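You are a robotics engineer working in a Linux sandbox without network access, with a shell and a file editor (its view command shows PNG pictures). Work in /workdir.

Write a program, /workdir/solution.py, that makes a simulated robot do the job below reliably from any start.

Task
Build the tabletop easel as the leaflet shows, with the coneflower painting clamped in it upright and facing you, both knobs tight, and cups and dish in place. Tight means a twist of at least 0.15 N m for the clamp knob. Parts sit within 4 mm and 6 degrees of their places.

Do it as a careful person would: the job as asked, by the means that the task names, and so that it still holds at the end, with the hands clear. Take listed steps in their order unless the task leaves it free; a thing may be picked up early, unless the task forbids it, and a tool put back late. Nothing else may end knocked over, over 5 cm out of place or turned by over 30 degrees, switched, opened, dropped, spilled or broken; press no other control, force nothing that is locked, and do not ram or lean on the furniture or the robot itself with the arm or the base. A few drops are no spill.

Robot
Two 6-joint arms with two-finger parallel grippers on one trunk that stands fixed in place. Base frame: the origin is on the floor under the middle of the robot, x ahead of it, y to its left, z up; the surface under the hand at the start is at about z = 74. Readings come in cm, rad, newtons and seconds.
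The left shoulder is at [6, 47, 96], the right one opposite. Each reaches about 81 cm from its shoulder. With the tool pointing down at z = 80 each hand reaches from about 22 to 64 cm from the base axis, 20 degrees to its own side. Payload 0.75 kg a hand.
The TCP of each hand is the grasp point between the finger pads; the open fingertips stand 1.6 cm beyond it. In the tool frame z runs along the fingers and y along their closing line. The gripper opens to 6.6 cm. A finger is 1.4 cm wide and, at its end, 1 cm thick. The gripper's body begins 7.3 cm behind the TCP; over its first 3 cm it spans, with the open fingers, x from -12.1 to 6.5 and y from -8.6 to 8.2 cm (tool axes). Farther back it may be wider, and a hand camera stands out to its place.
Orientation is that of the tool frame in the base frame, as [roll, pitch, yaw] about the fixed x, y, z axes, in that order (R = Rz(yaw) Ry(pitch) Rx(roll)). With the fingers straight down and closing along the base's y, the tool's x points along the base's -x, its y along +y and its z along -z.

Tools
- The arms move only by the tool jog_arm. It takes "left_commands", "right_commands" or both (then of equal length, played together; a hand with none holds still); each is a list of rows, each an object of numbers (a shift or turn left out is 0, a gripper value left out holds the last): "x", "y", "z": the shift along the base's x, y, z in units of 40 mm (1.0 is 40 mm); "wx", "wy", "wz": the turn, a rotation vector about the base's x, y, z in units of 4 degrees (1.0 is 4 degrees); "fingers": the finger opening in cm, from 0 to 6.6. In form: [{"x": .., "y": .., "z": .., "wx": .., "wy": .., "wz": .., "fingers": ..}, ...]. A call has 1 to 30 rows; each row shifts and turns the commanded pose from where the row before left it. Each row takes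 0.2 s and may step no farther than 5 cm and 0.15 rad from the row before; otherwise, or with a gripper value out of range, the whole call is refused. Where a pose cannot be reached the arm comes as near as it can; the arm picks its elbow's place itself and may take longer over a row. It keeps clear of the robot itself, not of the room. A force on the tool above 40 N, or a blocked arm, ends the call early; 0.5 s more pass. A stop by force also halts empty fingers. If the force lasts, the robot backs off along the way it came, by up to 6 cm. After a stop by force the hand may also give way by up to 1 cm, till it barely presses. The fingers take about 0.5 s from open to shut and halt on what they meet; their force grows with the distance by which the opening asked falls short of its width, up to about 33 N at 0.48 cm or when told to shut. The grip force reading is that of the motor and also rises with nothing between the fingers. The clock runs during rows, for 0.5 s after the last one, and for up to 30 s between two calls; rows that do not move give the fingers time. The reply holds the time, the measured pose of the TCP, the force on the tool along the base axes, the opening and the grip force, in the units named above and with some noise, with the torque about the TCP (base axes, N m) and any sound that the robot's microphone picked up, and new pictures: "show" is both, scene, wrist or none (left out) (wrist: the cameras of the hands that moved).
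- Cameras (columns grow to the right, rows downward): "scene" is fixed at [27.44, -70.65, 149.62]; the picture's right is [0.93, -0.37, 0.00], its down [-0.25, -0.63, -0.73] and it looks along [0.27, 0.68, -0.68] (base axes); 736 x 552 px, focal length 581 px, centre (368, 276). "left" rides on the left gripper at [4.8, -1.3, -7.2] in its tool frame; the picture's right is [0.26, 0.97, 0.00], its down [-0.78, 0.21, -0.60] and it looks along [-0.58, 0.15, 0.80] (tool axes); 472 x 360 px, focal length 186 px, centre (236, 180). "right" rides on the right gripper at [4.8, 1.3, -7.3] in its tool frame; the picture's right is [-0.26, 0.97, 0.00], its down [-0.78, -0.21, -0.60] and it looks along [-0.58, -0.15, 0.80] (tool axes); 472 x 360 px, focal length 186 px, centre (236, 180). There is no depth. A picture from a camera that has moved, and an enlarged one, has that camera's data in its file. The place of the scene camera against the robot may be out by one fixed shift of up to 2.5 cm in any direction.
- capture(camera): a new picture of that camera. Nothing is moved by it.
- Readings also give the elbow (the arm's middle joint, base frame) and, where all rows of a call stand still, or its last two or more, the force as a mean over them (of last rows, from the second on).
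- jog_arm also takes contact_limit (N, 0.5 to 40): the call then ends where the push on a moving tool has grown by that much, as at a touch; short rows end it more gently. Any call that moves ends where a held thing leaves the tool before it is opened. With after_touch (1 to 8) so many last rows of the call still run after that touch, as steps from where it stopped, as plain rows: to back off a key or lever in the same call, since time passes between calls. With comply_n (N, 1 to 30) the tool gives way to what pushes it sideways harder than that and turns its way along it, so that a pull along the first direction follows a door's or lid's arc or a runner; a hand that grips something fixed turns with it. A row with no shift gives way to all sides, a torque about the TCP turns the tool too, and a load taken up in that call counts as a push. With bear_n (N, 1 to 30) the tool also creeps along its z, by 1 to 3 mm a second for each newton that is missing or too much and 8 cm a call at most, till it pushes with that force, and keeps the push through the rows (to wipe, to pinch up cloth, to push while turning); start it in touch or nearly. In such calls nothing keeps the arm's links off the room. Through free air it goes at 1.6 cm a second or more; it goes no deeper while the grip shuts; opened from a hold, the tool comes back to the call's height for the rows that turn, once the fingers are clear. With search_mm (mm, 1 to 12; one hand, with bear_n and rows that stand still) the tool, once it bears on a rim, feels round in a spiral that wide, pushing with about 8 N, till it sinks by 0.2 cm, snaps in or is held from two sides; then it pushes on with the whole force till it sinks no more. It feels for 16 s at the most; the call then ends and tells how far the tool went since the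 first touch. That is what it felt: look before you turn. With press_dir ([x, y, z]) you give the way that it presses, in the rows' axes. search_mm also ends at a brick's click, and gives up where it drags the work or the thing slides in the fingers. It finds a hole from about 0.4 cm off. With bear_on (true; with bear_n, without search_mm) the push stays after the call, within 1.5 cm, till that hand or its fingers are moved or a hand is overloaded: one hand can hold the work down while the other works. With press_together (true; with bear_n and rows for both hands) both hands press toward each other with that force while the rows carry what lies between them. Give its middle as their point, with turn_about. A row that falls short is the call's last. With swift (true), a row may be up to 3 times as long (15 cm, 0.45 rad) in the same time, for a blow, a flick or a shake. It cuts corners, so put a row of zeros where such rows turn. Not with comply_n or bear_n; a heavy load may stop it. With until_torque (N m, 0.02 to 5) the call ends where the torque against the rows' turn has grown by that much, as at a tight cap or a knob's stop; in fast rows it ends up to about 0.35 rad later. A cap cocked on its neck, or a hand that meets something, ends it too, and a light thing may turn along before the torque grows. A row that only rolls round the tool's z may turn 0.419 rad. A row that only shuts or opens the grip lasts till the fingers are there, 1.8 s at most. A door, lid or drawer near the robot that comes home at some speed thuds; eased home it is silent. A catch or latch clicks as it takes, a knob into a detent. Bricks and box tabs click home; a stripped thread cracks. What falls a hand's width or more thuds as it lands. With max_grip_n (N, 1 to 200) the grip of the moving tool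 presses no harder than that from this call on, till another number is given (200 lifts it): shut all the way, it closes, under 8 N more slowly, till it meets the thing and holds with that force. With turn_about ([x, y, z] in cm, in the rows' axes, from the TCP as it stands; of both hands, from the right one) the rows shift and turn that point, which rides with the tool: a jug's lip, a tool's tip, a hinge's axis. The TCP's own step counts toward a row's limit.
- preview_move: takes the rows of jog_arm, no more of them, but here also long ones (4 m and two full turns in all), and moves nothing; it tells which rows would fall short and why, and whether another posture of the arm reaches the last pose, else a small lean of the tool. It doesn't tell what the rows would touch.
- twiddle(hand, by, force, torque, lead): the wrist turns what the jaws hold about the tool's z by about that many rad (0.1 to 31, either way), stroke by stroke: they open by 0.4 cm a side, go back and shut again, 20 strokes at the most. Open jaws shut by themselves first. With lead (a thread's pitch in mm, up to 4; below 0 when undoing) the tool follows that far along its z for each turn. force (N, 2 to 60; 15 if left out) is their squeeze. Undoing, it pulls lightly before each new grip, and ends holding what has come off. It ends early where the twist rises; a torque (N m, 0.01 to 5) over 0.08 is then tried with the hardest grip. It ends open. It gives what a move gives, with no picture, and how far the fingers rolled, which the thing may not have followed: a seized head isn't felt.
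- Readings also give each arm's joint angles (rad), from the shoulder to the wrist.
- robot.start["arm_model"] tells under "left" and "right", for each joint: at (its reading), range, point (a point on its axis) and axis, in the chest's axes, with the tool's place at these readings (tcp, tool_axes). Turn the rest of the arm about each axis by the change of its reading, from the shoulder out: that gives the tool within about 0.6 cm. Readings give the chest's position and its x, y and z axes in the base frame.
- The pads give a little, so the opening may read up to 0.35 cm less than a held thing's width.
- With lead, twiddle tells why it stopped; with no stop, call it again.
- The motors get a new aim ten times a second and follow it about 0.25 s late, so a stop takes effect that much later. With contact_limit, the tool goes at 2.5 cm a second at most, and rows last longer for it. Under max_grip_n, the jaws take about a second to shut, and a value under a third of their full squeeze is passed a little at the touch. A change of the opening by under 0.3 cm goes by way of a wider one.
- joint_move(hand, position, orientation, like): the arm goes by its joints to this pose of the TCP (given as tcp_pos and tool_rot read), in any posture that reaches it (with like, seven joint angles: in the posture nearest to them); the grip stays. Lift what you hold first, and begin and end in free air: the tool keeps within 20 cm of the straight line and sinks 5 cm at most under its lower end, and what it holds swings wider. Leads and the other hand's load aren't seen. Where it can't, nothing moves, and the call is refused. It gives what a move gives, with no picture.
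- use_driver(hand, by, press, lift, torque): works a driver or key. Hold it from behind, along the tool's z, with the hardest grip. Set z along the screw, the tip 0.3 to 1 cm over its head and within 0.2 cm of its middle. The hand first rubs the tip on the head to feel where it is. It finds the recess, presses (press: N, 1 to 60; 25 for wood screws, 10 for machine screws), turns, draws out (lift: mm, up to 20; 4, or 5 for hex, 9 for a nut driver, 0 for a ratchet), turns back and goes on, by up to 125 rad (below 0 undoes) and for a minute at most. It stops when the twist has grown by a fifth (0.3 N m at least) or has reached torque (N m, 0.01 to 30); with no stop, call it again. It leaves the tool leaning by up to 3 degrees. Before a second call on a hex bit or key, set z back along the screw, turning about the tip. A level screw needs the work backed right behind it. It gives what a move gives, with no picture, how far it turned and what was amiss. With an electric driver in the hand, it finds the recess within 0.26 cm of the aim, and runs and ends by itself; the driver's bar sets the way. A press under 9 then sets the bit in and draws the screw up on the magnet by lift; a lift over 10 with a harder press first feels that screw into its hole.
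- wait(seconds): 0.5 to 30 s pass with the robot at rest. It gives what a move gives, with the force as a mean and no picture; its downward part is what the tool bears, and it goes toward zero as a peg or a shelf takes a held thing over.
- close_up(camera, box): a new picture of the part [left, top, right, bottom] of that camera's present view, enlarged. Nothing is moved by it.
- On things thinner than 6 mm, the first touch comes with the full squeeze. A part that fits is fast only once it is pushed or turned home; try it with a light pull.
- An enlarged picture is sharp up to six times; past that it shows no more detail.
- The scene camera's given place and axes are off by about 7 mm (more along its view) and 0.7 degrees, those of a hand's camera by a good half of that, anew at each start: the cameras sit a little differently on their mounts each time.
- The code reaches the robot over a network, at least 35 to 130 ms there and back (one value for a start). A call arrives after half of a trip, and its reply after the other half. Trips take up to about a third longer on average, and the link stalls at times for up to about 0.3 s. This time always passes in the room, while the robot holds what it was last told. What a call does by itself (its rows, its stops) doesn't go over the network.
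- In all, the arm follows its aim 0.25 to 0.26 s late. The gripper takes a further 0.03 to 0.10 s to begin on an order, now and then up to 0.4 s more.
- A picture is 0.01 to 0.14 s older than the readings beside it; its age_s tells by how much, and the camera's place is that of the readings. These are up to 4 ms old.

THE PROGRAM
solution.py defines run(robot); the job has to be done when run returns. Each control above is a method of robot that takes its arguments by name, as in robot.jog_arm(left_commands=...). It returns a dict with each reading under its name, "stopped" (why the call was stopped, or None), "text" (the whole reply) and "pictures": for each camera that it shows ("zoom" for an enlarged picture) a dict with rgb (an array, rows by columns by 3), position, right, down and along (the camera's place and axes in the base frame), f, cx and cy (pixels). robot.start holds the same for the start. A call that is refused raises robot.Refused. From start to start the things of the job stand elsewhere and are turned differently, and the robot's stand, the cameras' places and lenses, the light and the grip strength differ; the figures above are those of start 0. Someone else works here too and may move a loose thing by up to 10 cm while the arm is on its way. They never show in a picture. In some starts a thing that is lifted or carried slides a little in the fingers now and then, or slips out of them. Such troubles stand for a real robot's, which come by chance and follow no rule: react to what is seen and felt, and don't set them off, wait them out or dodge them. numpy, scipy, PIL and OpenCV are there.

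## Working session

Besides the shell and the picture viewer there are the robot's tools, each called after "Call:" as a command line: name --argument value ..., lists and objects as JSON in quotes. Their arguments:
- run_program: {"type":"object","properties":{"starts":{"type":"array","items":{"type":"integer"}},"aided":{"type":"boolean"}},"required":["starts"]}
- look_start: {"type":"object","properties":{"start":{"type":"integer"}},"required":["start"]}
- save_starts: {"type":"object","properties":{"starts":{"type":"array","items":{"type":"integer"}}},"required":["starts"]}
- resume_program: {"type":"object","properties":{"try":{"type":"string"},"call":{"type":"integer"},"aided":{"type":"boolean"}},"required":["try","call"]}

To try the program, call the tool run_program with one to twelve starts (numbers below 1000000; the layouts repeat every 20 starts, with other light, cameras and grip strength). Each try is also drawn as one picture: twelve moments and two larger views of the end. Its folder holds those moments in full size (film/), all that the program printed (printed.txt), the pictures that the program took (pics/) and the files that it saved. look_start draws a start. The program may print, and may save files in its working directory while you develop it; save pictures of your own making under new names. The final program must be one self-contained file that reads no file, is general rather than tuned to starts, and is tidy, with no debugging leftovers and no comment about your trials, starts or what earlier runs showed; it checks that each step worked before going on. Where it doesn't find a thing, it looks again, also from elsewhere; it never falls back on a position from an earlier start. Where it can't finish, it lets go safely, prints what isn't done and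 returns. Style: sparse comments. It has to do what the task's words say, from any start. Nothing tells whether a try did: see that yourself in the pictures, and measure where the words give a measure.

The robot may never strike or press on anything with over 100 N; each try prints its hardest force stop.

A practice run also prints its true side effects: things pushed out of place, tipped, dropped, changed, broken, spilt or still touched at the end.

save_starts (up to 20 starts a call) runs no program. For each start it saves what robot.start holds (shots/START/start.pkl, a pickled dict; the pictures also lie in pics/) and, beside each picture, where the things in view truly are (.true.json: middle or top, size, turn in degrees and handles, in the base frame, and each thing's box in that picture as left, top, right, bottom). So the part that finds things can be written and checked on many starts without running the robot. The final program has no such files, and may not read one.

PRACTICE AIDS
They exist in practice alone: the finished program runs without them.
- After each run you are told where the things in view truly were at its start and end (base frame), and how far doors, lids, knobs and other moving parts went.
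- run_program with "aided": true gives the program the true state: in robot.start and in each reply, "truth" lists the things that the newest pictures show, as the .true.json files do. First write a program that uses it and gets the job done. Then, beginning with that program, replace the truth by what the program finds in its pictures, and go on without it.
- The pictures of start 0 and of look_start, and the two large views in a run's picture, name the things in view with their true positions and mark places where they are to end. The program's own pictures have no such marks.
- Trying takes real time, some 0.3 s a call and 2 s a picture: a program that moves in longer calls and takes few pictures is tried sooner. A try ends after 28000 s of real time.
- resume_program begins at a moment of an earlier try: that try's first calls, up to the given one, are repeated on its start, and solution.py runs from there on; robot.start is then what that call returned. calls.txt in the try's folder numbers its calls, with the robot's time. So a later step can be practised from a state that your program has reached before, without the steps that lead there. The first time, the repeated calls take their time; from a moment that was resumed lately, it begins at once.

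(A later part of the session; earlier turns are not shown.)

```bash
cd /workdir; cat src/a_geom.py src/b_parts.py src/e_arm.py
```

```text
"""Builds the tabletop easel. Lengths are in cm, poses are 4 x 4 matrices in a world tied to the board."""
import contextlib
import functools
import itertools

import cv2
import numpy as np
from numpy.linalg import inv, norm
from scipy.sparse.csgraph import dijkstra
from scipy.spatial import ConvexHull
from scipy.spatial.transform import Rotation

X, Y, Z = np.eye(3)
EYE = np.eye(4)
DEG = np.pi / 180
RANDOM = np.random.default_rng(0)
cv2.setNumThreads(1)


class Mishap(Exception):
    """A step did not work out and has to be tried again."""


class Stuck(Exception):
    """The job cannot be finished."""


# ---------------------------------------------------------------- geometry

def first(row):
    return row[0]


def unit(v):
    return np.asarray(v, float) / (norm(v, axis=-1, keepdims=True) + 1e-12)


def skew(v):
    return np.cross(np.eye(3), np.asarray(v, float)[..., None, :])


def rot(vec):
    angle = norm(vec, axis=-1)[..., None, None]
    k = skew(vec) / (angle + 1e-12)
    return np.eye(3) + np.sin(angle) * k + (1 - np.cos(angle)) * k @ k


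def rotvec(R):
    return Rotation.from_matrix(R[:3, :3]).as_rotvec()


def pose(p=(0, 0, 0), R=np.eye(3)):
    T = np.zeros(np.broadcast_shapes(np.shape(p)[:-1], R.shape[:-2]) + (4, 4))
    T[..., :3, :3], T[..., :3, 3], T[..., 3, 3] = R, p, 1
    return T


def shift(x=0.0, y=0.0, z=0.0):
    return pose(np.stack(np.broadcast_arrays(x, y, z), -1))


def turn(axis, degrees, about=np.zeros(3)):
    R = rot(unit(axis) * np.asarray(degrees)[..., None] * DEG)
    return pose(about - R @ np.asarray(about, float), R)


def facing(z, y):
    """The rotation with this z axis and its y axis as near as can be to y."""
    z = unit(z)
    x = unit(np.cross(y, z))
    return np.stack(np.broadcast_arrays(x, np.cross(z, x), z), -1)


def nudge(six):
    return pose(six[..., :3], rot(six[..., 3:]))


def offset(T):
    return np.r_[T[:3, 3], rotvec(T)]


def apply(T, points):
    points = np.asarray(points, float)
    return points @ T[..., :3, :3].swapaxes(-1, -2) + (T[..., None, :3, 3] if points.ndim > 1 else T[..., :3, 3])


def adjoint(T):
    A = np.zeros((6, 6))
    A[:3, :3] = A[3:, 3:] = T[:3, :3]
    A[:3, 3:] = skew(T[:3, 3]) @ T[:3, :3]
    return A


def apart(A, B):
    """Distance and angle in degrees between two poses."""
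    cosine = (np.sum(A[..., :3, :3] * B[..., :3, :3], (-1, -2)) - 1) / 2
    return norm(A[..., :3, 3] - B[..., :3, 3], axis=-1), np.arccos(np.clip(cosine, -1, 1)) / DEG


def between(a, b):
    return np.arccos(np.clip(np.sum(unit(a) * unit(b), -1), -1, 1)) / DEG


def blend(A, B, t):
    return A @ nudge(offset(inv(A) @ B) * np.asarray(t)[..., None])


def swing(a, b):
    """The smallest rotation that takes direction a to direction b."""
    return rot(unit(np.cross(a, b) + 1e-9 * np.cross(a, (0.6, 0.8, 0.1))) * between(a, b)[..., None] * DEG)


def heading(T):
    return np.arctan2(T[1, 0] - T[0, 1], T[0, 0] + T[1, 1]) / DEG


def box(xs, ys, zs):
    return np.array(list(itertools.product(xs, ys, zs)), float)


def prism(outline, zs):
    return np.array([(x, y, z) for x, y in outline for z in zs], float)


def lathe(profile, x=0.0, y=0.0, sides=24):
    angles = np.arange(sides) * 2 * np.pi / sides
    grow = 2 / (1 + np.cos(np.pi / sides))
    return np.array([(x + grow * r * np.cos(a), y + grow * r * np.sin(a), z) for r, z in profile for a in angles])


def octagon(hx, hy, cut):
    return [(sx * x, sy * y) for sx in (-1, 1) for sy in (-1, 1) for x, y in ((hx, hy - cut), (hx - cut, hy))]


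class Convex:
    def __init__(self, corners):
        hull = ConvexHull(corners)
        self.corners = corners[hull.vertices]
        planes = hull.equations[np.unique(hull.equations.round(5) + 0.0, axis=0, return_index=True)[1]]
        self.n, self.d = planes[:, :3], planes[:, 3]
        self.centre, self.half = (corners.min(0) + corners.max(0)) / 2, np.ptp(corners, axis=0) / 2
        self.radius = norm(corners - self.centre, axis=1).max()
        self.round = self.half[0] if len(planes) > 12 and np.isclose(*self.half[:2]) else 0.0
        edges = {}
        for i, (face, others) in enumerate(zip(hull.simplices, hull.neighbors)):
            for k, j in enumerate(others):
                n1, n2 = hull.equations[i, :3], hull.equations[j, :3]
                if n1 @ n2 < 0.9999:
                    edges[tuple(sorted(np.delete(face, k)))] = n1, n2
        self.edges = [(corners[a], corners[b], *edges[a, b]) for a, b in sorted(edges)]

    def depth(self, points):
        """Negative inside; outside, no more than the true distance."""
        return (points @ self.n.T + self.d).max(-1)

    def distance(self, points):
        """From the box or the cylinder that holds this solid."""
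        out = np.abs(points - self.centre) - self.half + (self.round, self.round, 0)
        flat = np.hypot(*np.maximum(out[:, :2], 0).T) + np.minimum(out[:, :2].max(1), 0) - self.round
        return np.hypot(np.maximum(flat, 0), np.maximum(out[:, 2], 0)) + np.minimum(np.maximum(flat, out[:, 2]), 0)

    def span(self, eye, rays):
        """Where the rays eye + t * ray enter and leave."""
        rate = rays @ self.n.T
        t = -(self.n @ eye + self.d) / np.where(np.abs(rate) < 1e-9, 1e-9, rate)
        return np.where(rate <= -1e-9, t, -np.inf).max(1), np.where(rate > -1e-9, t, np.inf).min(1)

    def balls(self):
        """Rows of centre and radius that fill the solid, and its corners."""
        r = self.half.min()
        grid = box(*(np.linspace(r - h, h - r, int(np.ceil(2 * (h - r) / max(1.5 * r, 1.3))) + 1) for h in self.half))
        corners = box(*[(-1, 1)] * 3) * (self.half - np.array((0.3, 0.3, 0)) * self.round)
        return np.vstack([np.c_[grid + self.centre, np.full(len(grid), r)], np.c_[corners + self.centre, np.zeros(8)]])


class Shape:
    """Convex solids less convex holes, with points along the edges that a camera may see."""

    def __init__(self, solids, holes=(), step=0.15, blur=0.02, keep=None, rough=False):
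        self.blur, self.rough = blur, rough
        self.solids, self.holes = [Convex(c) for c in solids], [Convex(c) for c in holes]
        self.corners = np.vstack([s.corners for s in self.solids])
        self.centre = (self.corners.min(0) + self.corners.max(0)) / 2
        self.radius = norm(self.corners - self.centre, axis=1).max()
        if step:
            self.trace_edges(step, keep)

    def trace_edges(self, step, keep):
        rows = []
        for piece in self.solids + self.holes:
            for a, b, n1, n2 in piece.edges:
                soft = n1 @ n2 > 0.6
                if not (soft and piece in self.holes):
                    count = int(norm(b - a) / step + 0.437) or 1
                    points = a + np.outer((np.arange(count) + 0.5) / count, b - a)
                    rows.append(np.c_[points, np.tile(np.r_[unit(b - a), n1, n2, soft], (count, 1))])
        rows = np.vstack(rows)
        P, along, n1 = rows[:, :3], rows[:, 3:6], rows[:, 6:9]
        ring = np.arange(12) * np.pi / 6 + 0.13
        filled = np.mean([self.inside(P + 0.02 * (np.cos(a) * n1 + np.sin(a) * np.cross(along, n1))) for a in ring], 0)
        rows = rows[np.where(rows[:, 12] > 0, filled < 0.55, np.abs(filled - 0.5) > 0.1) & (filled > 0) & (filled < 1)]
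        rows = rows[keep(rows[:, :3])] if keep else rows
        self.P, self.along, self.n1, self.n2 = np.split(rows[:, :12], 4, axis=1)
        self.soft = rows[:, 12] > 0

    def balls(self):
        return np.vstack([s.balls() for s in self.solids])

    def inside(self, points):
        hit = np.any([s.depth(points) < 0 for s in self.solids], 0)
        for hole in self.holes:
            hit &= hole.depth(points) > 0
        return hit

    def hides(self, eye, points):
        """Which points lie behind this shape as seen from eye (all in the shape's frame)."""
        rays = points - eye
        length = norm(rays, axis=1)
        rays = rays / length[:, None]
        hidden = np.zeros(len(points), bool)
        for solid in self.solids:
            to = solid.centre - eye
            near = np.flatnonzero(~hidden & (to @ to - (rays @ to) ** 2 < solid.radius ** 2))
            if len(near):
                t0, t1 = solid.span(eye, rays[near])
                t0, t1 = np.maximum(t0, 0.3), np.minimum(t1, length[near] - 0.01)
                near, t0, t1 = near[t1 > t0], t0[t1 > t0], t1[t1 > t0]
                through = t1 - t0
                for hole in self.holes if len(near) else ():
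                    h0, h1 = hole.span(eye, rays[near])
                    through -= np.maximum(np.minimum(h1, t1) - np.maximum(h0, t0), 0)
                hidden[near] = through > 0.02
        return hidden


class Body:
    """A frame that may carry a shape and ride on a parent."""

    def __init__(self, name, shape=None, local=EYE, parent=None):
        self.name, self.shape, self.local, self.parent = name, shape, local, parent

    @property
    def T(self):
        return self.local if self.parent is None else self.parent.T @ self.local

    @property
    def centre(self):
        return apply(self.T, self.shape.centre)

    def chain(self):
        return [self] + (self.parent.chain() if self.parent else [])

    def basis(self):
        """The twists, in its own axes, of its uncertain coordinates."""
        return np.eye(6)

    def move(self, step):
        self.local = self.local @ nudge(step)


def clearance(centres, radii, bodies, cap=3.0):
    """For each set of balls, how near it comes to the bodies."""
    flat, radii = centres.reshape(-1, 3), np.broadcast_to(radii, centres.shape[:-1]).ravel()
    gaps = np.full(len(flat), cap)
    if len(flat):
        low, high = (flat - radii[:, None] - cap).T.copy(), (flat + radii[:, None] + cap).T.copy()
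        lowest, highest = low.min(1), high.max(1)
        for body in bodies:
            T = body.T
            corners = apply(T, body.shape.corners)
            a, b = corners.min(0), corners.max(0)
            if np.all(a < highest) and np.all(b > lowest):
                near = np.flatnonzero((low[2] < b[2]) & (high[1] > a[1]) & (low[1] < b[1]) & (high[0] > a[0])
                                      & (low[0] < b[0]) & (high[2] > a[2]))
                local = (flat[near] - T[:3, 3]) @ T[:3, :3]
                for solid in body.shape.solids if len(near) else ():
                    gaps[near] = np.minimum(gaps[near], solid.distance(local) - radii[near])
    return gaps.reshape(centres.shape[:-1]).min(-1)


def hidden(eye, points, bodies):
    covered, rays = np.zeros(len(points), bool), unit(points - eye)
    for body in bodies:
        T = body.T
        to = apply(T, body.shape.centre) - eye
        near = np.flatnonzero(~covered & (to @ to - np.maximum(rays @ to, 0) ** 2 < body.shape.radius ** 2))
        if len(near):
            covered[near] = body.shape.hides((eye - T[:3, 3]) @ T[:3, :3], (points[near] - T[:3, 3]) @ T[:3, :3])
    return covered


# ---------------------------------------------------------------- what is known how well

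def spread(cm, degrees):
    """A pose covariance from one or three figures each for shift and turn."""
    return np.diag(np.r_[np.broadcast_to(cm, 3), np.broadcast_to(degrees, 3) * DEG] ** 2)


class Belief:
    """The joint covariance of all uncertain bodies: the arms' errors, the cameras' mounts and the parts."""

    def __init__(self):
        self.slots, self.P = {}, np.zeros((0, 0))

    def forget(self, body, cov, frame=None):
        if body not in self.slots:
            self.slots[body] = slice(len(self.P), len(self.P) + len(cov))
            self.P = np.pad(self.P, (0, len(cov)))
        self.P[self.slots[body]] = self.P[:, self.slots[body]] = 0
        self.loosen(body, cov, frame)

    def loosen(self, body, cov, frame=None):
        """Adds cov, given in the body's own axes or in those of a frame."""
        if frame is not None:
            to_body = adjoint(inv(body.T) @ frame)
            cov = to_body @ cov @ to_body.T
        self.P[self.slots[body], self.slots[body]] += cov

    def rates(self, body, other, frame):
        """How the body moves against the other, as a twist in frame, with each coordinate."""
        rates, back = np.zeros((6, len(self.P))), inv(frame)
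        mine, theirs = body.chain(), other.chain() if other else []
        for link in set(mine) ^ set(theirs):
            if link in self.slots:
                rates[:, self.slots[link]] = (1 if link in mine else -1) * adjoint(back @ link.T) @ link.basis()
        return rates

    def attach(self, body, parent):
        """Lets the body ride on another parent from now on."""
        change = np.eye(len(self.P))
        change[self.slots[body]] = self.rates(body, parent, body.T)
        self.P = change @ self.P @ change.T
        body.local, body.parent = (body.T if parent is None else inv(parent.T) @ body.T), parent

    def reframe(self, body, T):
        """Takes another frame in the body, at T in the present one."""
        change = np.eye(len(self.P))
        change[self.slots[body], self.slots[body]] = adjoint(inv(T))
        self.P, body.local = change @ self.P @ change.T, body.local @ T

    def move(self, step):
        for body, slot in self.slots.items():
            if step[slot].any():
                body.move(step[slot])

    def save(self):
        return self.P.copy(), [(body, dict(vars(body))) for body in self.slots]

    def restore(self, saved):
        self.P = saved[0].copy()
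        for body, state in saved[1]:
            vars(body).update(state)


# ---------------------------------------------------------------- the kit and the gripper
# Each part has x towards the easel's back, y to its left and z up, as it sits in the finished easel.

TABLE_Z, BOARD_Z = 74.0, 75.1
PLATE, SPAN, LEAN = 1.75, 5.5, 12.0
SOCKET, SHAFT, SHOULDER, STUD, PEG_HOLE = 3.65, 23.3, 23.55, 25.4, 6.5
FRAME = shift(2.19, 0, 2.24) @ turn(Y, LEAN)
SIDES = (1, -1)


def socket_block(y):
    top = apply(FRAME, box((-1.49, 1.49), (y - 1.785, y + 1.785), (SOCKET,)))
    return np.vstack([top, top - np.outer(top[:, 2] - PLATE, FRAME[:3, 2] / FRAME[2, 2])])


def bar(xs, zs, half=8.8):
    return box(xs, (-half, half), zs)


def slots():
    return [box((-0.77, 0.77), (s * SPAN - 1.07, s * SPAN + 1.07), (0, 1.6)) for s in SIDES]


RESTS = ([box((-9.5, -2.5), (y - 0.39, y + 0.39), (0, 1.4)) for y in (28.72, 36.72)]
         + [box((x - 0.39, x + 0.39), (13.4, 21.4), (0, 0.8)) for x in (-10, 5)]
         + [box((-3.9, -1.72), (y - 0.39, y + 0.39), (0, 1.2)) for y in (-16, -31)]
         + [box((11.7, 13.5), (s * 3.5 - 0.9, s * 3.5 + 0.9), (0, 2.2)) for s in SIDES])
SHAPES = {
    'board': Shape([box((-16.5, 16.5), (-42, 42), (TABLE_Z - BOARD_Z, 0))], step=0.4, blur=0.2),
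    'rests': Shape(RESTS, [lathe([(0.33, 0.5), (0.33, 2.2)], 12.6, s * 3.5) for s in SIDES], blur=0.05),
    'leaflet': Shape([box((0, 0.3), (-21, 21), (0, 29.7))], step=0.5, blur=0.2),
    'base': Shape([box((-9.65, 9.65), (-10.5, 10.5), (0, PLATE))] + [socket_block(s * SPAN) for s in SIDES],
< truncated lines 387-493 >
...ir limits."""
    bracket = np.maximum(-np.cos(q[..., 5]) * np.sign(q[..., 4]), 0)
    return np.nan_to_num(np.min([2.2 - np.abs(q[..., 0]), 1.24 - np.abs(q[..., 1]), q[..., 2] - 0.36, 2.75 - q[..., 2],
                                 3.0 - np.abs(q[..., 3]), 3.0 - np.abs(q[..., 5]), q[..., 4] + 1.8,
                                 2.1 - 0.45 * bracket - np.abs(q[..., 4])], 0), nan=-1)


def sag(q):
    """By how much each joint comes to rest short of its aim under the arm's weight."""
    frames = joint_frames(q)
    weights = ((1, apply(frames[1], (2, 0, 20)), 0.078), (2, apply(frames[2], (13, 0, 0)), 0.074),
               (5, apply(frames[6], (-1, 0, -11)), 0.088))
    moments = [sum(w * np.cross(p - frames[j][..., :3, 3], Z) for link, p, w in weights if link >= j) for j in range(6)]
    return GIVE * np.stack([np.sum(moments[j] * (frames[j][..., :3, :3] @ AXES[j]), -1) for j in range(6)], -1)


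def joint_twists(frames):
    back = inv(frames[6])
    return np.array([adjoint(back @ f)[:, 3:] @ axis for f, axis in zip(frames, AXES)]).T


def as_rows(aims):
    T = joint_frames(np.array(aims))[6]
    steps = [np.r_[(b - a)[:3, 3] / 4, rotvec(b @ inv(a)) / DEG / 4] for a, b in zip(T, T[1:])]
    shares = [int(max(norm(step[:3]) / 1.2, norm(step[3:]) / 2.1)) + 1 for step in steps]
    return [dict(zip(('x', 'y', 'z', 'wx', 'wy', 'wz'), map(float, step / n))) for step, n in zip(steps, shares) for _ in range(n)]


class Hand(Body):
    """The tool's frame: the joints' readings with a fixed and a wandering error for each."""

    def __init__(self, name, shape, shoulder):
        super().__init__(name, shape, parent=shoulder)
        self.q, self.trim = np.zeros(6), np.zeros(12)

    @property
    def error(self):
        return self.trim[:6] + self.trim[6:]

    def basis(self):
        return self.twists

    def move(self, step):
        self.trim = self.trim + step
        self.frames = joint_frames(self.q + self.error)
        self.local, self.twists = self.frames[6], np.tile(joint_twists(self.frames), 2)


class Arm:
    def __init__(self, robot, belief, side, trunk):
        self.robot, self.belief, self.side, self.name = robot, belief, side, 'left' if side > 0 else 'right'
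        self.signs = np.array([-side, 1, 1, -side, 1, -side])
        self.root = shift(6, 47 * side, 96)
        self.shoulder = Body('shoulder', local=self.root, parent=trunk)
        self.hand = Hand(self.name + ' hand', gripper_shape(side), self.shoulder)
        self.camera = Body(self.name + ' camera', local=MOUNTS[side], parent=self.hand)
        self.tips = [Body('finger', TIPS[s], parent=self.hand) for s in SIDES]
        self.fingers = [Body('finger', FINGERS[s], parent=self.hand) for s in SIDES]
        self.links = [Body('link', shape, parent=self.shoulder) for shape in (UPPER_ARM, FOREARM)]
        self.body_balls = np.vstack([self.hand.shape.balls() + (0, 0, 0, 0.5), WRIST_BALLS])
        belief.forget(self.shoulder, spread(0.3, 0.3))
        belief.forget(self.hand, np.diag(np.r_[np.array([0.7, 0.7, 0.7, 2.5, 2.5, 2.5]) * DEG, WANDER] ** 2))
        belief.forget(self.camera, spread(0.3, 0.45))
        self.read(robot.start)
        self.held, self.home, self.target, self.aim = None, None, None, self.q + sag(self.q)

    @property
    def q(self):
        return self.hand.q

    @property
    def T(self):
        return self.hand.T

    @property
    def origin(self):
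        """Where the next path begins: while the arm presses on something, where it is trying to get to."""
        return self.q if self.target is None else self.target

    @property
    def bodies(self):
        return [self.hand] + self.fingers + self.links

    def bodies_at(self, q, gap=OPEN):
        frames = [self.shoulder.T @ f for f in joint_frames(q + self.hand.error)]
        poses = [frames[6]] + [frames[6] @ shift(y=s * gap / 2) for s in SIDES] + frames[1:3]
        return [Body(body.name, body.shape, T) for body, T in zip(self.bodies, poses)]

    def read(self, reply):
        q = np.delete(reply[self.name + '_joint angles'], 2) * self.signs
        tool = pose(reply[self.name + '_tcp_pos'], Rotation.from_euler('xyz', reply[self.name + '_tool_rot']).as_matrix())
        frames, weight = joint_frames(q), np.array([0.07, 0.07, 0.07, 1, 1, 1])
        J = joint_twists(frames) * weight[:, None]
        q = q + np.linalg.solve(J.T @ J + np.eye(6), J.T @ (weight * offset(inv(self.root @ frames[6]) @ tool)))
        self.gap, self.force = reply[self.name + '_finger_gap'], np.array(reply[self.name + '_force'])
        self.torque, self.time = np.array(reply[self.name + '_wrist_torque']), reply['time_s']
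        kept = np.r_[np.ones(6), np.full(6, np.exp(-norm(q - self.q) / 0.15))]
        slot, P = self.belief.slots[self.hand], self.belief.P
        P[slot] *= kept[:, None]
        P[:, slot] *= kept
        P[slot, slot] += np.diag((1 - kept ** 2) * np.r_[WANDER, WANDER] ** 2)
        self.hand.q = q
        self.hand.move((kept - 1) * self.hand.trim)
        for s, tip, finger in zip(SIDES, self.tips, self.fingers):
            tip.local = finger.local = shift(y=s * self.gap / 2)
        self.links[0].local, self.links[1].local = self.hand.frames[1:3]

    def fk(self, q):
        return self.shoulder.T @ joint_frames(q + self.hand.error)[6]

    def ik(self, T):
        return joint_angles(inv(self.shoulder.T) @ T) - self.hand.error

    def hand_balls(self, gap):
        """Balls round the hand, in the tool's frame."""
        gap = np.asarray(gap, float)[..., None, None]
        fingers = [FINGER_BALLS * (1, s, 1, 1) + gap * (0, s / 2, 0, 0) for s in SIDES]
        return np.concatenate(fingers + [self.body_balls + 0 * gap], -2)

    def room(self, q, gap, bodies, load=None):
        """How near the arm comes to the bodies at each q; load is a held part's balls in the tool's frame."""
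        frames = [self.shoulder.T @ f for f in joint_frames(q + self.hand.error)]
        groups = [(frames[6], self.hand_balls(gap)), (frames[2], FOREARM_BALLS)] + ([] if load is None else [(frames[6], load)])
        centres = np.concatenate([apply(T, balls[..., :3]) for T, balls in groups], -2)
        radii = np.concatenate([np.broadcast_to(balls[..., 3], T.shape[:-2] + balls.shape[-2:-1]) for T, balls in groups], -1)
        elbow = clearance(apply(frames[1], 30 * Z)[..., None, :], 5.5, [body for body in bodies if body.shape is ROOM])
        return np.minimum(clearance(centres, radii, bodies), elbow)

    def load(self):
        if self.held:
            balls = self.held.shape.balls()
            return np.c_[apply(self.held.local, balls[:, :3]), balls[:, 3]]

    def reach(self, tracks, gap, bodies, least=0.0):
        """For tracks of hand poses (N, W, 4, 4): the cost of each, infinite where it won't do, and its joint angles."""
        q = self.ik(tracks)
        spare = np.minimum(leeway(q), np.abs(q[..., 4]) - 0.12).min(1)
        jump = np.abs(np.diff(q, axis=1, prepend=q[:, :1])).max((1, 3))
        cost = np.where((spare > 0.03) & (jump < 1.0), 0.12 / np.maximum(spare, 0.03) + jump + 1.5 * (q[:, 0, :, 4] < 0)
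                        + 0.1 * np.abs(q[:, 0, :, 3]) ** 2 + 0.03 * np.abs(q[:, 0, :, 5]) ** 2, np.inf)
        q, cost = q[np.arange(len(q)), :, cost.argmin(1)], cost.min(1)
        gap, room = np.broadcast_to(gap, cost.shape), np.full(len(cost), 3.0)
        for w in range(q.shape[1]):
            ok = np.isfinite(cost) & (room > least)
            room[ok] = np.minimum(room[ok], self.room(q[ok, w], gap[ok], bodies))
        return np.where(room > least, cost + 0.25 / (np.maximum(room - least, 0) + 0.15), np.inf), q

    def route(self, goal, bodies):
        """A path to the joint angles goal that keeps clear of the bodies, by a lazily checked road map."""
        load, ends = self.load(), np.array([self.q, goal])
        near = np.minimum(self.room(ends, self.gap, bodies, load) - 0.1, 1.5)
        up = self.held.local[:3, 2] if self.held and self.held.name in ('cup', 'dish') else None
        level = 0 if up is None else min((self.fk(ends)[:, 2, :3] @ up).min() - 0.05, 0.8)
        bent = 0.1 if ends[:, 4].min() > 0.1 else -np.inf

        def free(q):
            away = norm((q[:, None] - ends) * PACE, axis=-1)
            ok = (leeway(q) > min(0, leeway(ends).min() - 0.01)) & (q[:, 4] > bent)
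            ok &= up is None or self.fk(q)[:, 2, :3] @ up > level
            ok[ok] = self.room(q[ok], self.gap, bodies, load) > np.minimum((near + 1.5 * away).min(1), 1.5)[ok]
            return ok

        def passable(a, b):
            q = np.linspace(a, b, int(norm((b - a) * PACE) / 0.08) + 2)
            return free(q[::5]).all() and free(q).all()

        if passable(*ends):
            return [goal]
        for noise in (0.25, 0.5, 0.9, 0.35, 0.7, 1.2):
            T = self.fk(ends)[:, None]
            lifted = self.ik(np.concatenate([shift(z=np.array([4, 9, 16])) @ T, T @ shift(z=np.array([-4, -9, -14]))], 1))
            mixed = ends[0] + np.clip(RANDOM.uniform(-0.2, 1.2, (500, 1)), 0, 1) * (ends[1] - ends[0])
            mixed += RANDOM.normal(size=(500, 6)) * noise * (0.6, 0.7, 0.7, 1, 1, 1) - (0, 0.8 * noise, 0, 0, 0, 0)
            nodes = np.vstack([lifted.reshape(-1, 6), mixed[:160 if up is None else 500]])
            nodes = np.vstack([ends, nodes[free(nodes)][:140]])
            lengths = norm((nodes[:, None] - nodes) * PACE, axis=-1)
            lengths, checked = lengths + 0.25 * lengths ** 1.5 + 0.6, set()
            lengths[0, 1] = lengths[1, 0] = 0
            for _ in range(150):
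                before, path = dijkstra(lengths, indices=0, return_predecessors=True)[1], [1]
                while path[0] > 0:
                    path.insert(0, before[path[0]])
                if path[0] < 0:
                    break
                for a, b in zip(path, path[1:]):
                    if (a, b) not in checked and not passable(nodes[a], nodes[b]):
                        lengths[a, b] = lengths[b, a] = 0
                        break
                    checked.add((a, b))
                else:
                    return list(nodes[path[1:]])
        raise Mishap('no clear way for the %s arm' % self.name)

    def line(self, poses, whole=True):
        """Joint angles along straight lines of the hand through these poses, or as far as the arm can follow them."""
        path = [self.origin]
        for T in np.reshape(poses, (-1, 4, 4)):
            here = self.fk(path[-1])
            count = int(max(apart(here, T)[0], apart(here, T)[1] / 4)) + 1
            for q in self.ik(blend(here, T, np.arange(1, count + 1) / count)):
                q = q[np.argmin(np.nan_to_num(norm(q - path[-1], axis=1), nan=9))]
                if leeway(q) < -0.05 or np.abs(q - path[-1]).max() > 0.6:
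                    if whole:
                        raise Mishap('the %s arm cannot follow a line' % self.name)
                    return path
                path.append(q)
        return path[1:]

    def aims(self, path, step):
        """Aims for the joints, row by row, that lead them along the path by their sag and friction."""
        knots = np.array([self.origin] + list(path))
        fine = np.vstack([np.linspace(a, b, int(np.abs(b - a).max() / 0.02) + 1, endpoint=False)
                          for a, b in zip(knots, knots[1:])] + [knots[-1]])
        T = joint_frames(fine)[6]
        cm, degrees = apart(T[1:], T[:-1])
        run = np.r_[0, np.cumsum(np.max([cm, degrees / 2.2, np.abs(np.diff(fine, axis=0)).max(1) * 20], 0) + 1e-6)]
        ramp = np.minimum(np.arange(1, 600) * 0.34, 1) * step
        count = next(n for n in range(1, 600) if np.minimum(ramp[:n], ramp[n - 1::-1]).sum() >= run[-1])
        marks = np.r_[0, 0, np.cumsum(np.minimum(ramp[:count], ramp[count - 1::-1]))]
        q = np.stack([np.interp(marks * run[-1] / marks[-1], run, column) for column in fine.T], 1)
        lead = self.aim - sag(self.origin) - self.origin
        excess = lead - np.clip(lead, -PLAY, PLAY)
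        leads = [lead - excess + np.clip(0.35 * excess, -0.002, 0.002)]
        for moving in np.diff(q[1:], axis=0)[np.r_[0, 0:count]]:
            leads.append(np.where(np.abs(moving) > 1e-5, np.sign(moving) * PLAY, np.clip(leads[-1], -PLAY, PLAY)))
        return q + sag(q) + leads

    def send(self, rows, **options):
        reply = self.robot.jog_arm(**{self.name + '_commands': rows}, **options)
        for arm in self.pair:
            arm.read(reply)
        if reply['stopped']:
            self.aim, self.target = self.q, None
            raise Mishap(reply['stopped'])
        return reply

    def drive(self, aims, fingers=None, target=None, **limits):
        """Plays the aims, of which the first is the present one."""
        rows, self.aim, self.target = as_rows(aims) + [{}], aims[-1], target
        if fingers is not None:
            rows[0]['fingers'] = float(np.clip(fingers, 0, OPEN))
        for part in np.array_split(rows, (len(rows) + 29) // 30):
            self.send(list(part), **limits)

    def follow(self, path, step=3.2, fingers=None, pressing=False, **limits):
        self.drive(self.aims(path, step), fingers, path[-1] if pressing else None, **limits)

    def settle(self, T, within=0.08, point=np.zeros(3), free=np.zeros(3), tries=6):
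        """Brings a point of the tool to its place for the pose T, any error along the direction free counting less."""
        for _ in range(tries):
            error = apply(self.T, point) - apply(T, point)
            if norm(error - 0.7 * free * (free @ error)) < within and apart(self.T, T)[1] < 8 * within:
                break
            q = self.line(T)[-1]
            aims = self.aims([np.where(np.abs(q - self.q) * PACE > 0.0012, q, self.q)], 1.5)
            # The controller passes over small changes of aim; a brief roll makes it take up the last one.
            self.drive(np.vstack([aims[:-1], aims[-1] - np.copysign((0, 0, 0, 0, 0, 0.02), aims[-1] - self.q), aims[-1]]))

    def slide(self, poses, step=1.5, **options):
        self.follow(self.line(poses), step, **options)

    def touch_down(self, T):
        """Sets the fingertips down on what is under them at T, and leaves them bearing on it."""
        self.settle(shift(z=0.5) @ T, 0.15, PAD)
        self.slide(shift(z=-0.3) @ T, 0.7, pressing=True)
        log('   touch down',(self.T - T)[:3,3],self.force) #DEV

    def draw_back(self, cm=5.0, first_step=EYE):
        """Draws the hand back along its fingers, after a first step in the world's axes."""
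        self.target = None
        self.follow(self.line(first_step @ self.T @ shift(z=np.array((0, -cm))), False), 1.5)

    def twist(self, T):
        """The torque on the tool about the z axis of T, in N m."""
        return (self.torque + np.cross((self.T - T)[:3, 3] / 100, self.force)) @ T[:3, 2]

    def grip(self, gap, force=None):
        self.send([{'fingers': float(np.clip(gap, 0, OPEN))}], **({'max_grip_n': force} if force else {}))
```

```bash
cd /workdir; cat src/b_parts.py; sed -n 1,45p src/e_arm.py
```

```text
# ---------------------------------------------------------------- the kit and the gripper
# Each part has x towards the easel's back, y to its left and z up, as it sits in the finished easel.

TABLE_Z, BOARD_Z = 74.0, 75.1
PLATE, SPAN, LEAN = 1.75, 5.5, 12.0
SOCKET, SHAFT, SHOULDER, STUD, PEG_HOLE = 3.65, 23.3, 23.55, 25.4, 6.5
FRAME = shift(2.19, 0, 2.24) @ turn(Y, LEAN)
SIDES = (1, -1)


def socket_block(y):
    top = apply(FRAME, box((-1.49, 1.49), (y - 1.785, y + 1.785), (SOCKET,)))
    return np.vstack([top, top - np.outer(top[:, 2] - PLATE, FRAME[:3, 2] / FRAME[2, 2])])


def bar(xs, zs, half=8.8):
    return box(xs, (-half, half), zs)


def slots():
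    return [box((-0.77, 0.77), (s * SPAN - 1.07, s * SPAN + 1.07), (0, 1.6)) for s in SIDES]


RESTS = ([box((-9.5, -2.5), (y - 0.39, y + 0.39), (0, 1.4)) for y in (28.72, 36.72)]
         + [box((x - 0.39, x + 0.39), (13.4, 21.4), (0, 0.8)) for x in (-10, 5)]
         + [box((-3.9, -1.72), (y - 0.39, y + 0.39), (0, 1.2)) for y in (-16, -31)]
         + [box((11.7, 13.5), (s * 3.5 - 0.9, s * 3.5 + 0.9), (0, 2.2)) for s in SIDES])
SHAPES = {
    'board': Shape([box((-16.5, 16.5), (-42, 42), (TABLE_Z - BOARD_Z, 0))], step=0.4, blur=0.2),
    'rests': Shape(RESTS, [lathe([(0.33, 0.5), (0.33, 2.2)], 12.6, s * 3.5) for s in SIDES], blur=0.05),
    'leaflet': Shape([box((0, 0.3), (-21, 21), (0, 29.7))], step=0.5, blur=0.2),
    'base': Shape([box((-9.65, 9.65), (-10.5, 10.5), (0, PLATE))] + [socket_block(s * SPAN) for s in SIDES],
                  [apply(FRAME @ shift(y=s * SPAN), bar((-0.72, 0.72), (0, SOCKET), 1.02)) for s in SIDES]
                  + [lathe([(2.19, PLATE - 0.7), (2.19, PLATE)], -6.365, s * 7.21) for s in SIDES]
                  + [bar((-8.65, -4.08), (PLATE - 0.7, PLATE), 3.39)]),
    'upright': Shape([np.vstack([bar((-0.69, 0.69), (0, SHAFT), 0.99), bar((-0.48, 0.48), (SHOULDER,), 0.78)]),
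                      lathe([(0.285, SHOULDER), (0.285, STUD)], sides=12)],
                     [apply(shift(z=PEG_HOLE) @ turn(Y, 90), lathe([(0.33, -0.7), (0.33, 0.7)], sides=16))], step=0.1),
    'peg': Shape([lathe([(0.62, 0), (0.7, 0.08), (0.7, 1.42), (0.62, 1.5)]),
                  lathe([(0.17, -2), (0.285, -1.82), (0.285, 0)], sides=16)], step=0.06),
    'ledge': Shape([bar((-3.6, 1.5), (0, 1.6)), bar((-3.6, -3.15), (1.6, 2.28)), bar((-1.9, -1.45), (1.6, 2.28))], slots()),
    'painting': Shape([bar((-0.2, 0.2), (0, 11), 8)]),
    'clamp': Shape([bar((-1.9, 1.5), (0, 1.6)), bar((-1.9, -1.45), (-0.7, 0))], slots()),
    'rail': Shape([bar((-1.2, 1.2), (0, 1.2), 7.5)], [lathe([(0.39, 0), (0.39, 1.2)], 0, s * SPAN, 16) for s in SIDES]),
    'knob': Shape([lathe([(1.25, 0.42), (1.34, 0.52), (1.34, 1.5), (1.25, 1.6)]), lathe([(0.75, 0), (0.75, 0.42)])],
                  [lathe([(0.32, 0), (0.32, 1.6)], sides=16)], step=0.1, blur=0.055, rough=True),
    'cup': Shape([lathe([(1.9, 0), (2.1, 0.2), (2.1, 3.6)])], [lathe([(1.95, 0.3), (1.95, 3.6)])], blur=0.05),
    'dish': Shape([np.vstack([prism(octagon(2.2, 3.3, 0.3), (0.15, 1.62)), prism(octagon(2.07, 3.17, 0.26), (0, 1.75))])],
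                  [box((-1.9, 1.9), (-3, 3), (0.3, 1.75))], blur=0.07,
                  keep=lambda P: (np.abs(P[:, :2]) > (2, 3.1)).any(1) ^ (P[:, 2] > 1.74)),
}


def tip_shape(side):
    """The edges of a finger that the hand's own camera sees."""
    wedge = np.vstack([box((-0.21, 0.815), (0.02, 0.08), (1.56,)), box((-2.51, 2.07), (0.636, 3.13), (-5,))])
    window = np.vstack([box((0.173,), (0.188, 0.932), (-0.265,)), box((-1.5, 1.136), (0.633, 3.133), (-5,))])

    def telling(P):
        inner = side * P[:, 1] < 0.04 + 0.094 * (1.56 - P[:, 2])
        near = P[:, 0] > 0.77 + 0.191 * (1.56 - P[:, 2])
        return (P[:, 2] > np.where(P[:, 0] < 0.17, -4.6, np.where(inner, -3.2, -2))) & (inner | near)

    return Shape([wedge * (1, side, 1)], [window * (1, side, 1)], step=0.08, keep=telling)


def finger_section(back):
    return box((-max(0.7, 0.25 + 0.36 * back), 0.7 + 0.22 * back + 0.9 * (back > 6)),
               (0.08 * min(back, 6.5) * (back > 2), np.clip(0.1 + 0.47 * back, 1, 3.2)), (1.6 - back,))


def gripper_shape(side):
    return Shape([box((-2.3, 2.3), (-7, 7), (-10, -7.5)), box((-2, 2), (-8.3, 8.3), (-10.3, -9)),
                  box((-3.1, 3.1), (-3.9, 3.9), (-17, -7.8)), box((-12.1, -3), (-2.3, 2.3), (-14, -7.6)),
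                  box((3, 6.5), (-2.7 * side, 0.1 * side), (-10, -7.4)), box((-2.7, 2.7), (-2.7, 2.7), (-23, -17))], step=None)


PAD = np.array((0, 0, 1.0))
CUTS = (0, 0.9, 1.9, 2.9, 4, 5.6, 7.2)
TIPS = {s: tip_shape(s) for s in SIDES}
FINGERS = {s: Shape([np.vstack([finger_section(a), finger_section(b)]) * (1, s, 1) for a, b in zip(CUTS, CUTS[1:])], step=None)
           for s in SIDES}
FINGER_BALLS = np.array([(*corner, 0) for back in CUTS for corner in finger_section(back)]
                        + [(*finger_section(b).mean(0), 0.2 * b) for b in (1.1, 2, 3.2, 4.7, 6.4)])
WRIST_BALLS = np.array([(0, 0, -20, 4.6)])
FOREARM_BALLS = np.array([(x, 0, 0, 4.8) for x in range(2, 30, 5)])
UPPER_ARM = Shape([box((-3, 7), (-4, 4), (0, 33))], step=None)
FOREARM = Shape([box((-3, 17), (-4.3, 4.3), (-3, 3)), box((17, 32), (-3.4, 3.4), (-2.8, 2.8))], step=None)
MOUNTS = {1: nudge(np.array((4.8, -1.3, -7.33, -0.5445, -0.4177, 1.2643))),
          -1: nudge(np.array((4.8, 1.3, -7.33, -0.4497, -0.5806, 1.759)))}
TRUNK = Shape([box((-30, 18), (-62, 62), (0, 84.5)), box((-30, -4), (-32, 32), (84, 160))], step=None)
TABLE = Shape([box((-20.7, 46), (-70, 70), (-9, TABLE_Z - BOARD_Z))], step=None)
ROOM = Shape([box((-60, 46), (72, 90), (-9, 90)), box((26, 46), (-70, 70), (44, 90))], step=None)


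# ---------------------------------------------------------------- the arms

AXES = (Z, Y, Y, X, Y, X)
LINKS = (EYE, EYE, shift(5.955, 0, 30) @ turn(Y, -90), shift(30), EYE, EYE)
FLANGE = shift(19.97) @ turn(Y, 90)
PLAY = np.array([1.5, 12.5, 6.5, 2.5, 3.5, 2.0]) * 1e-3
GIVE = np.array([0, 2.6, 2.0, 9.0, 8.0, 0]) * 1e-3
WANDER = np.array([0.9, 0.9, 1.0, 1.5, 1.5, 1.2]) * 1e-3
PACE = np.array([3.0, 3.0, 2.5, 1.0, 1.2, 0.8])
OPEN = 6.6


def spin(axis, angles):
    i, j = (np.argmax(axis) + 1) % 3, (np.argmax(axis) + 2) % 3
    T = np.tile(EYE, np.shape(angles) + (1, 1))
    T[..., i, i] = T[..., j, j] = np.cos(angles)
    T[..., j, i], T[..., i, j] = np.sin(angles), -np.sin(angles)
    return T


def joint_frames(q):
    """The frames of the six joints and of the tool, from the shoulder."""
    frames = [EYE]
    for j in range(6):
        frames.append(frames[-1] @ LINKS[j] @ spin(AXES[j], q[..., j]))
    return frames[1:] + [frames[-1] @ FLANGE]


def joint_angles(T):
    """Both wrist postures that put the tool at T, from the shoulder; NaN where it is out of reach."""
    wrist, upper = T[..., :3, 3] - 19.97 * T[..., :3, 2], np.hypot(5.955, 30)
    cosine = (np.sum(wrist ** 2, -1) - upper ** 2 - 900) / (60 * upper)
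    bend = np.arccos(np.where(np.abs(cosine) < 1, cosine, np.nan))
    yaw, kink = np.arctan2(wrist[..., 1], wrist[..., 0]), np.arctan2(5.955, 30)
    lift = (np.arctan2(norm(wrist[..., :2], axis=-1), wrist[..., 2]) - kink
            - np.arctan2(30 * np.sin(bend), upper + 30 * cosine))
    M = (spin(Z, yaw) @ spin(Y, lift + bend + kink - np.pi / 2)).swapaxes(-1, -2) @ T @ spin(Y, -np.pi / 2)
    pitch = np.arccos(np.clip(M[..., 0, 0], -1, 1))
    return np.stack([np.stack([yaw, lift, bend + kink, np.arctan2(s * M[..., 1, 0], -s * M[..., 2, 0]), s * pitch,
                               np.arctan2(s * M[..., 0, 1], s * M[..., 0, 2])], -1) for s in (1, -1)], -2)


def leeway(q):
```

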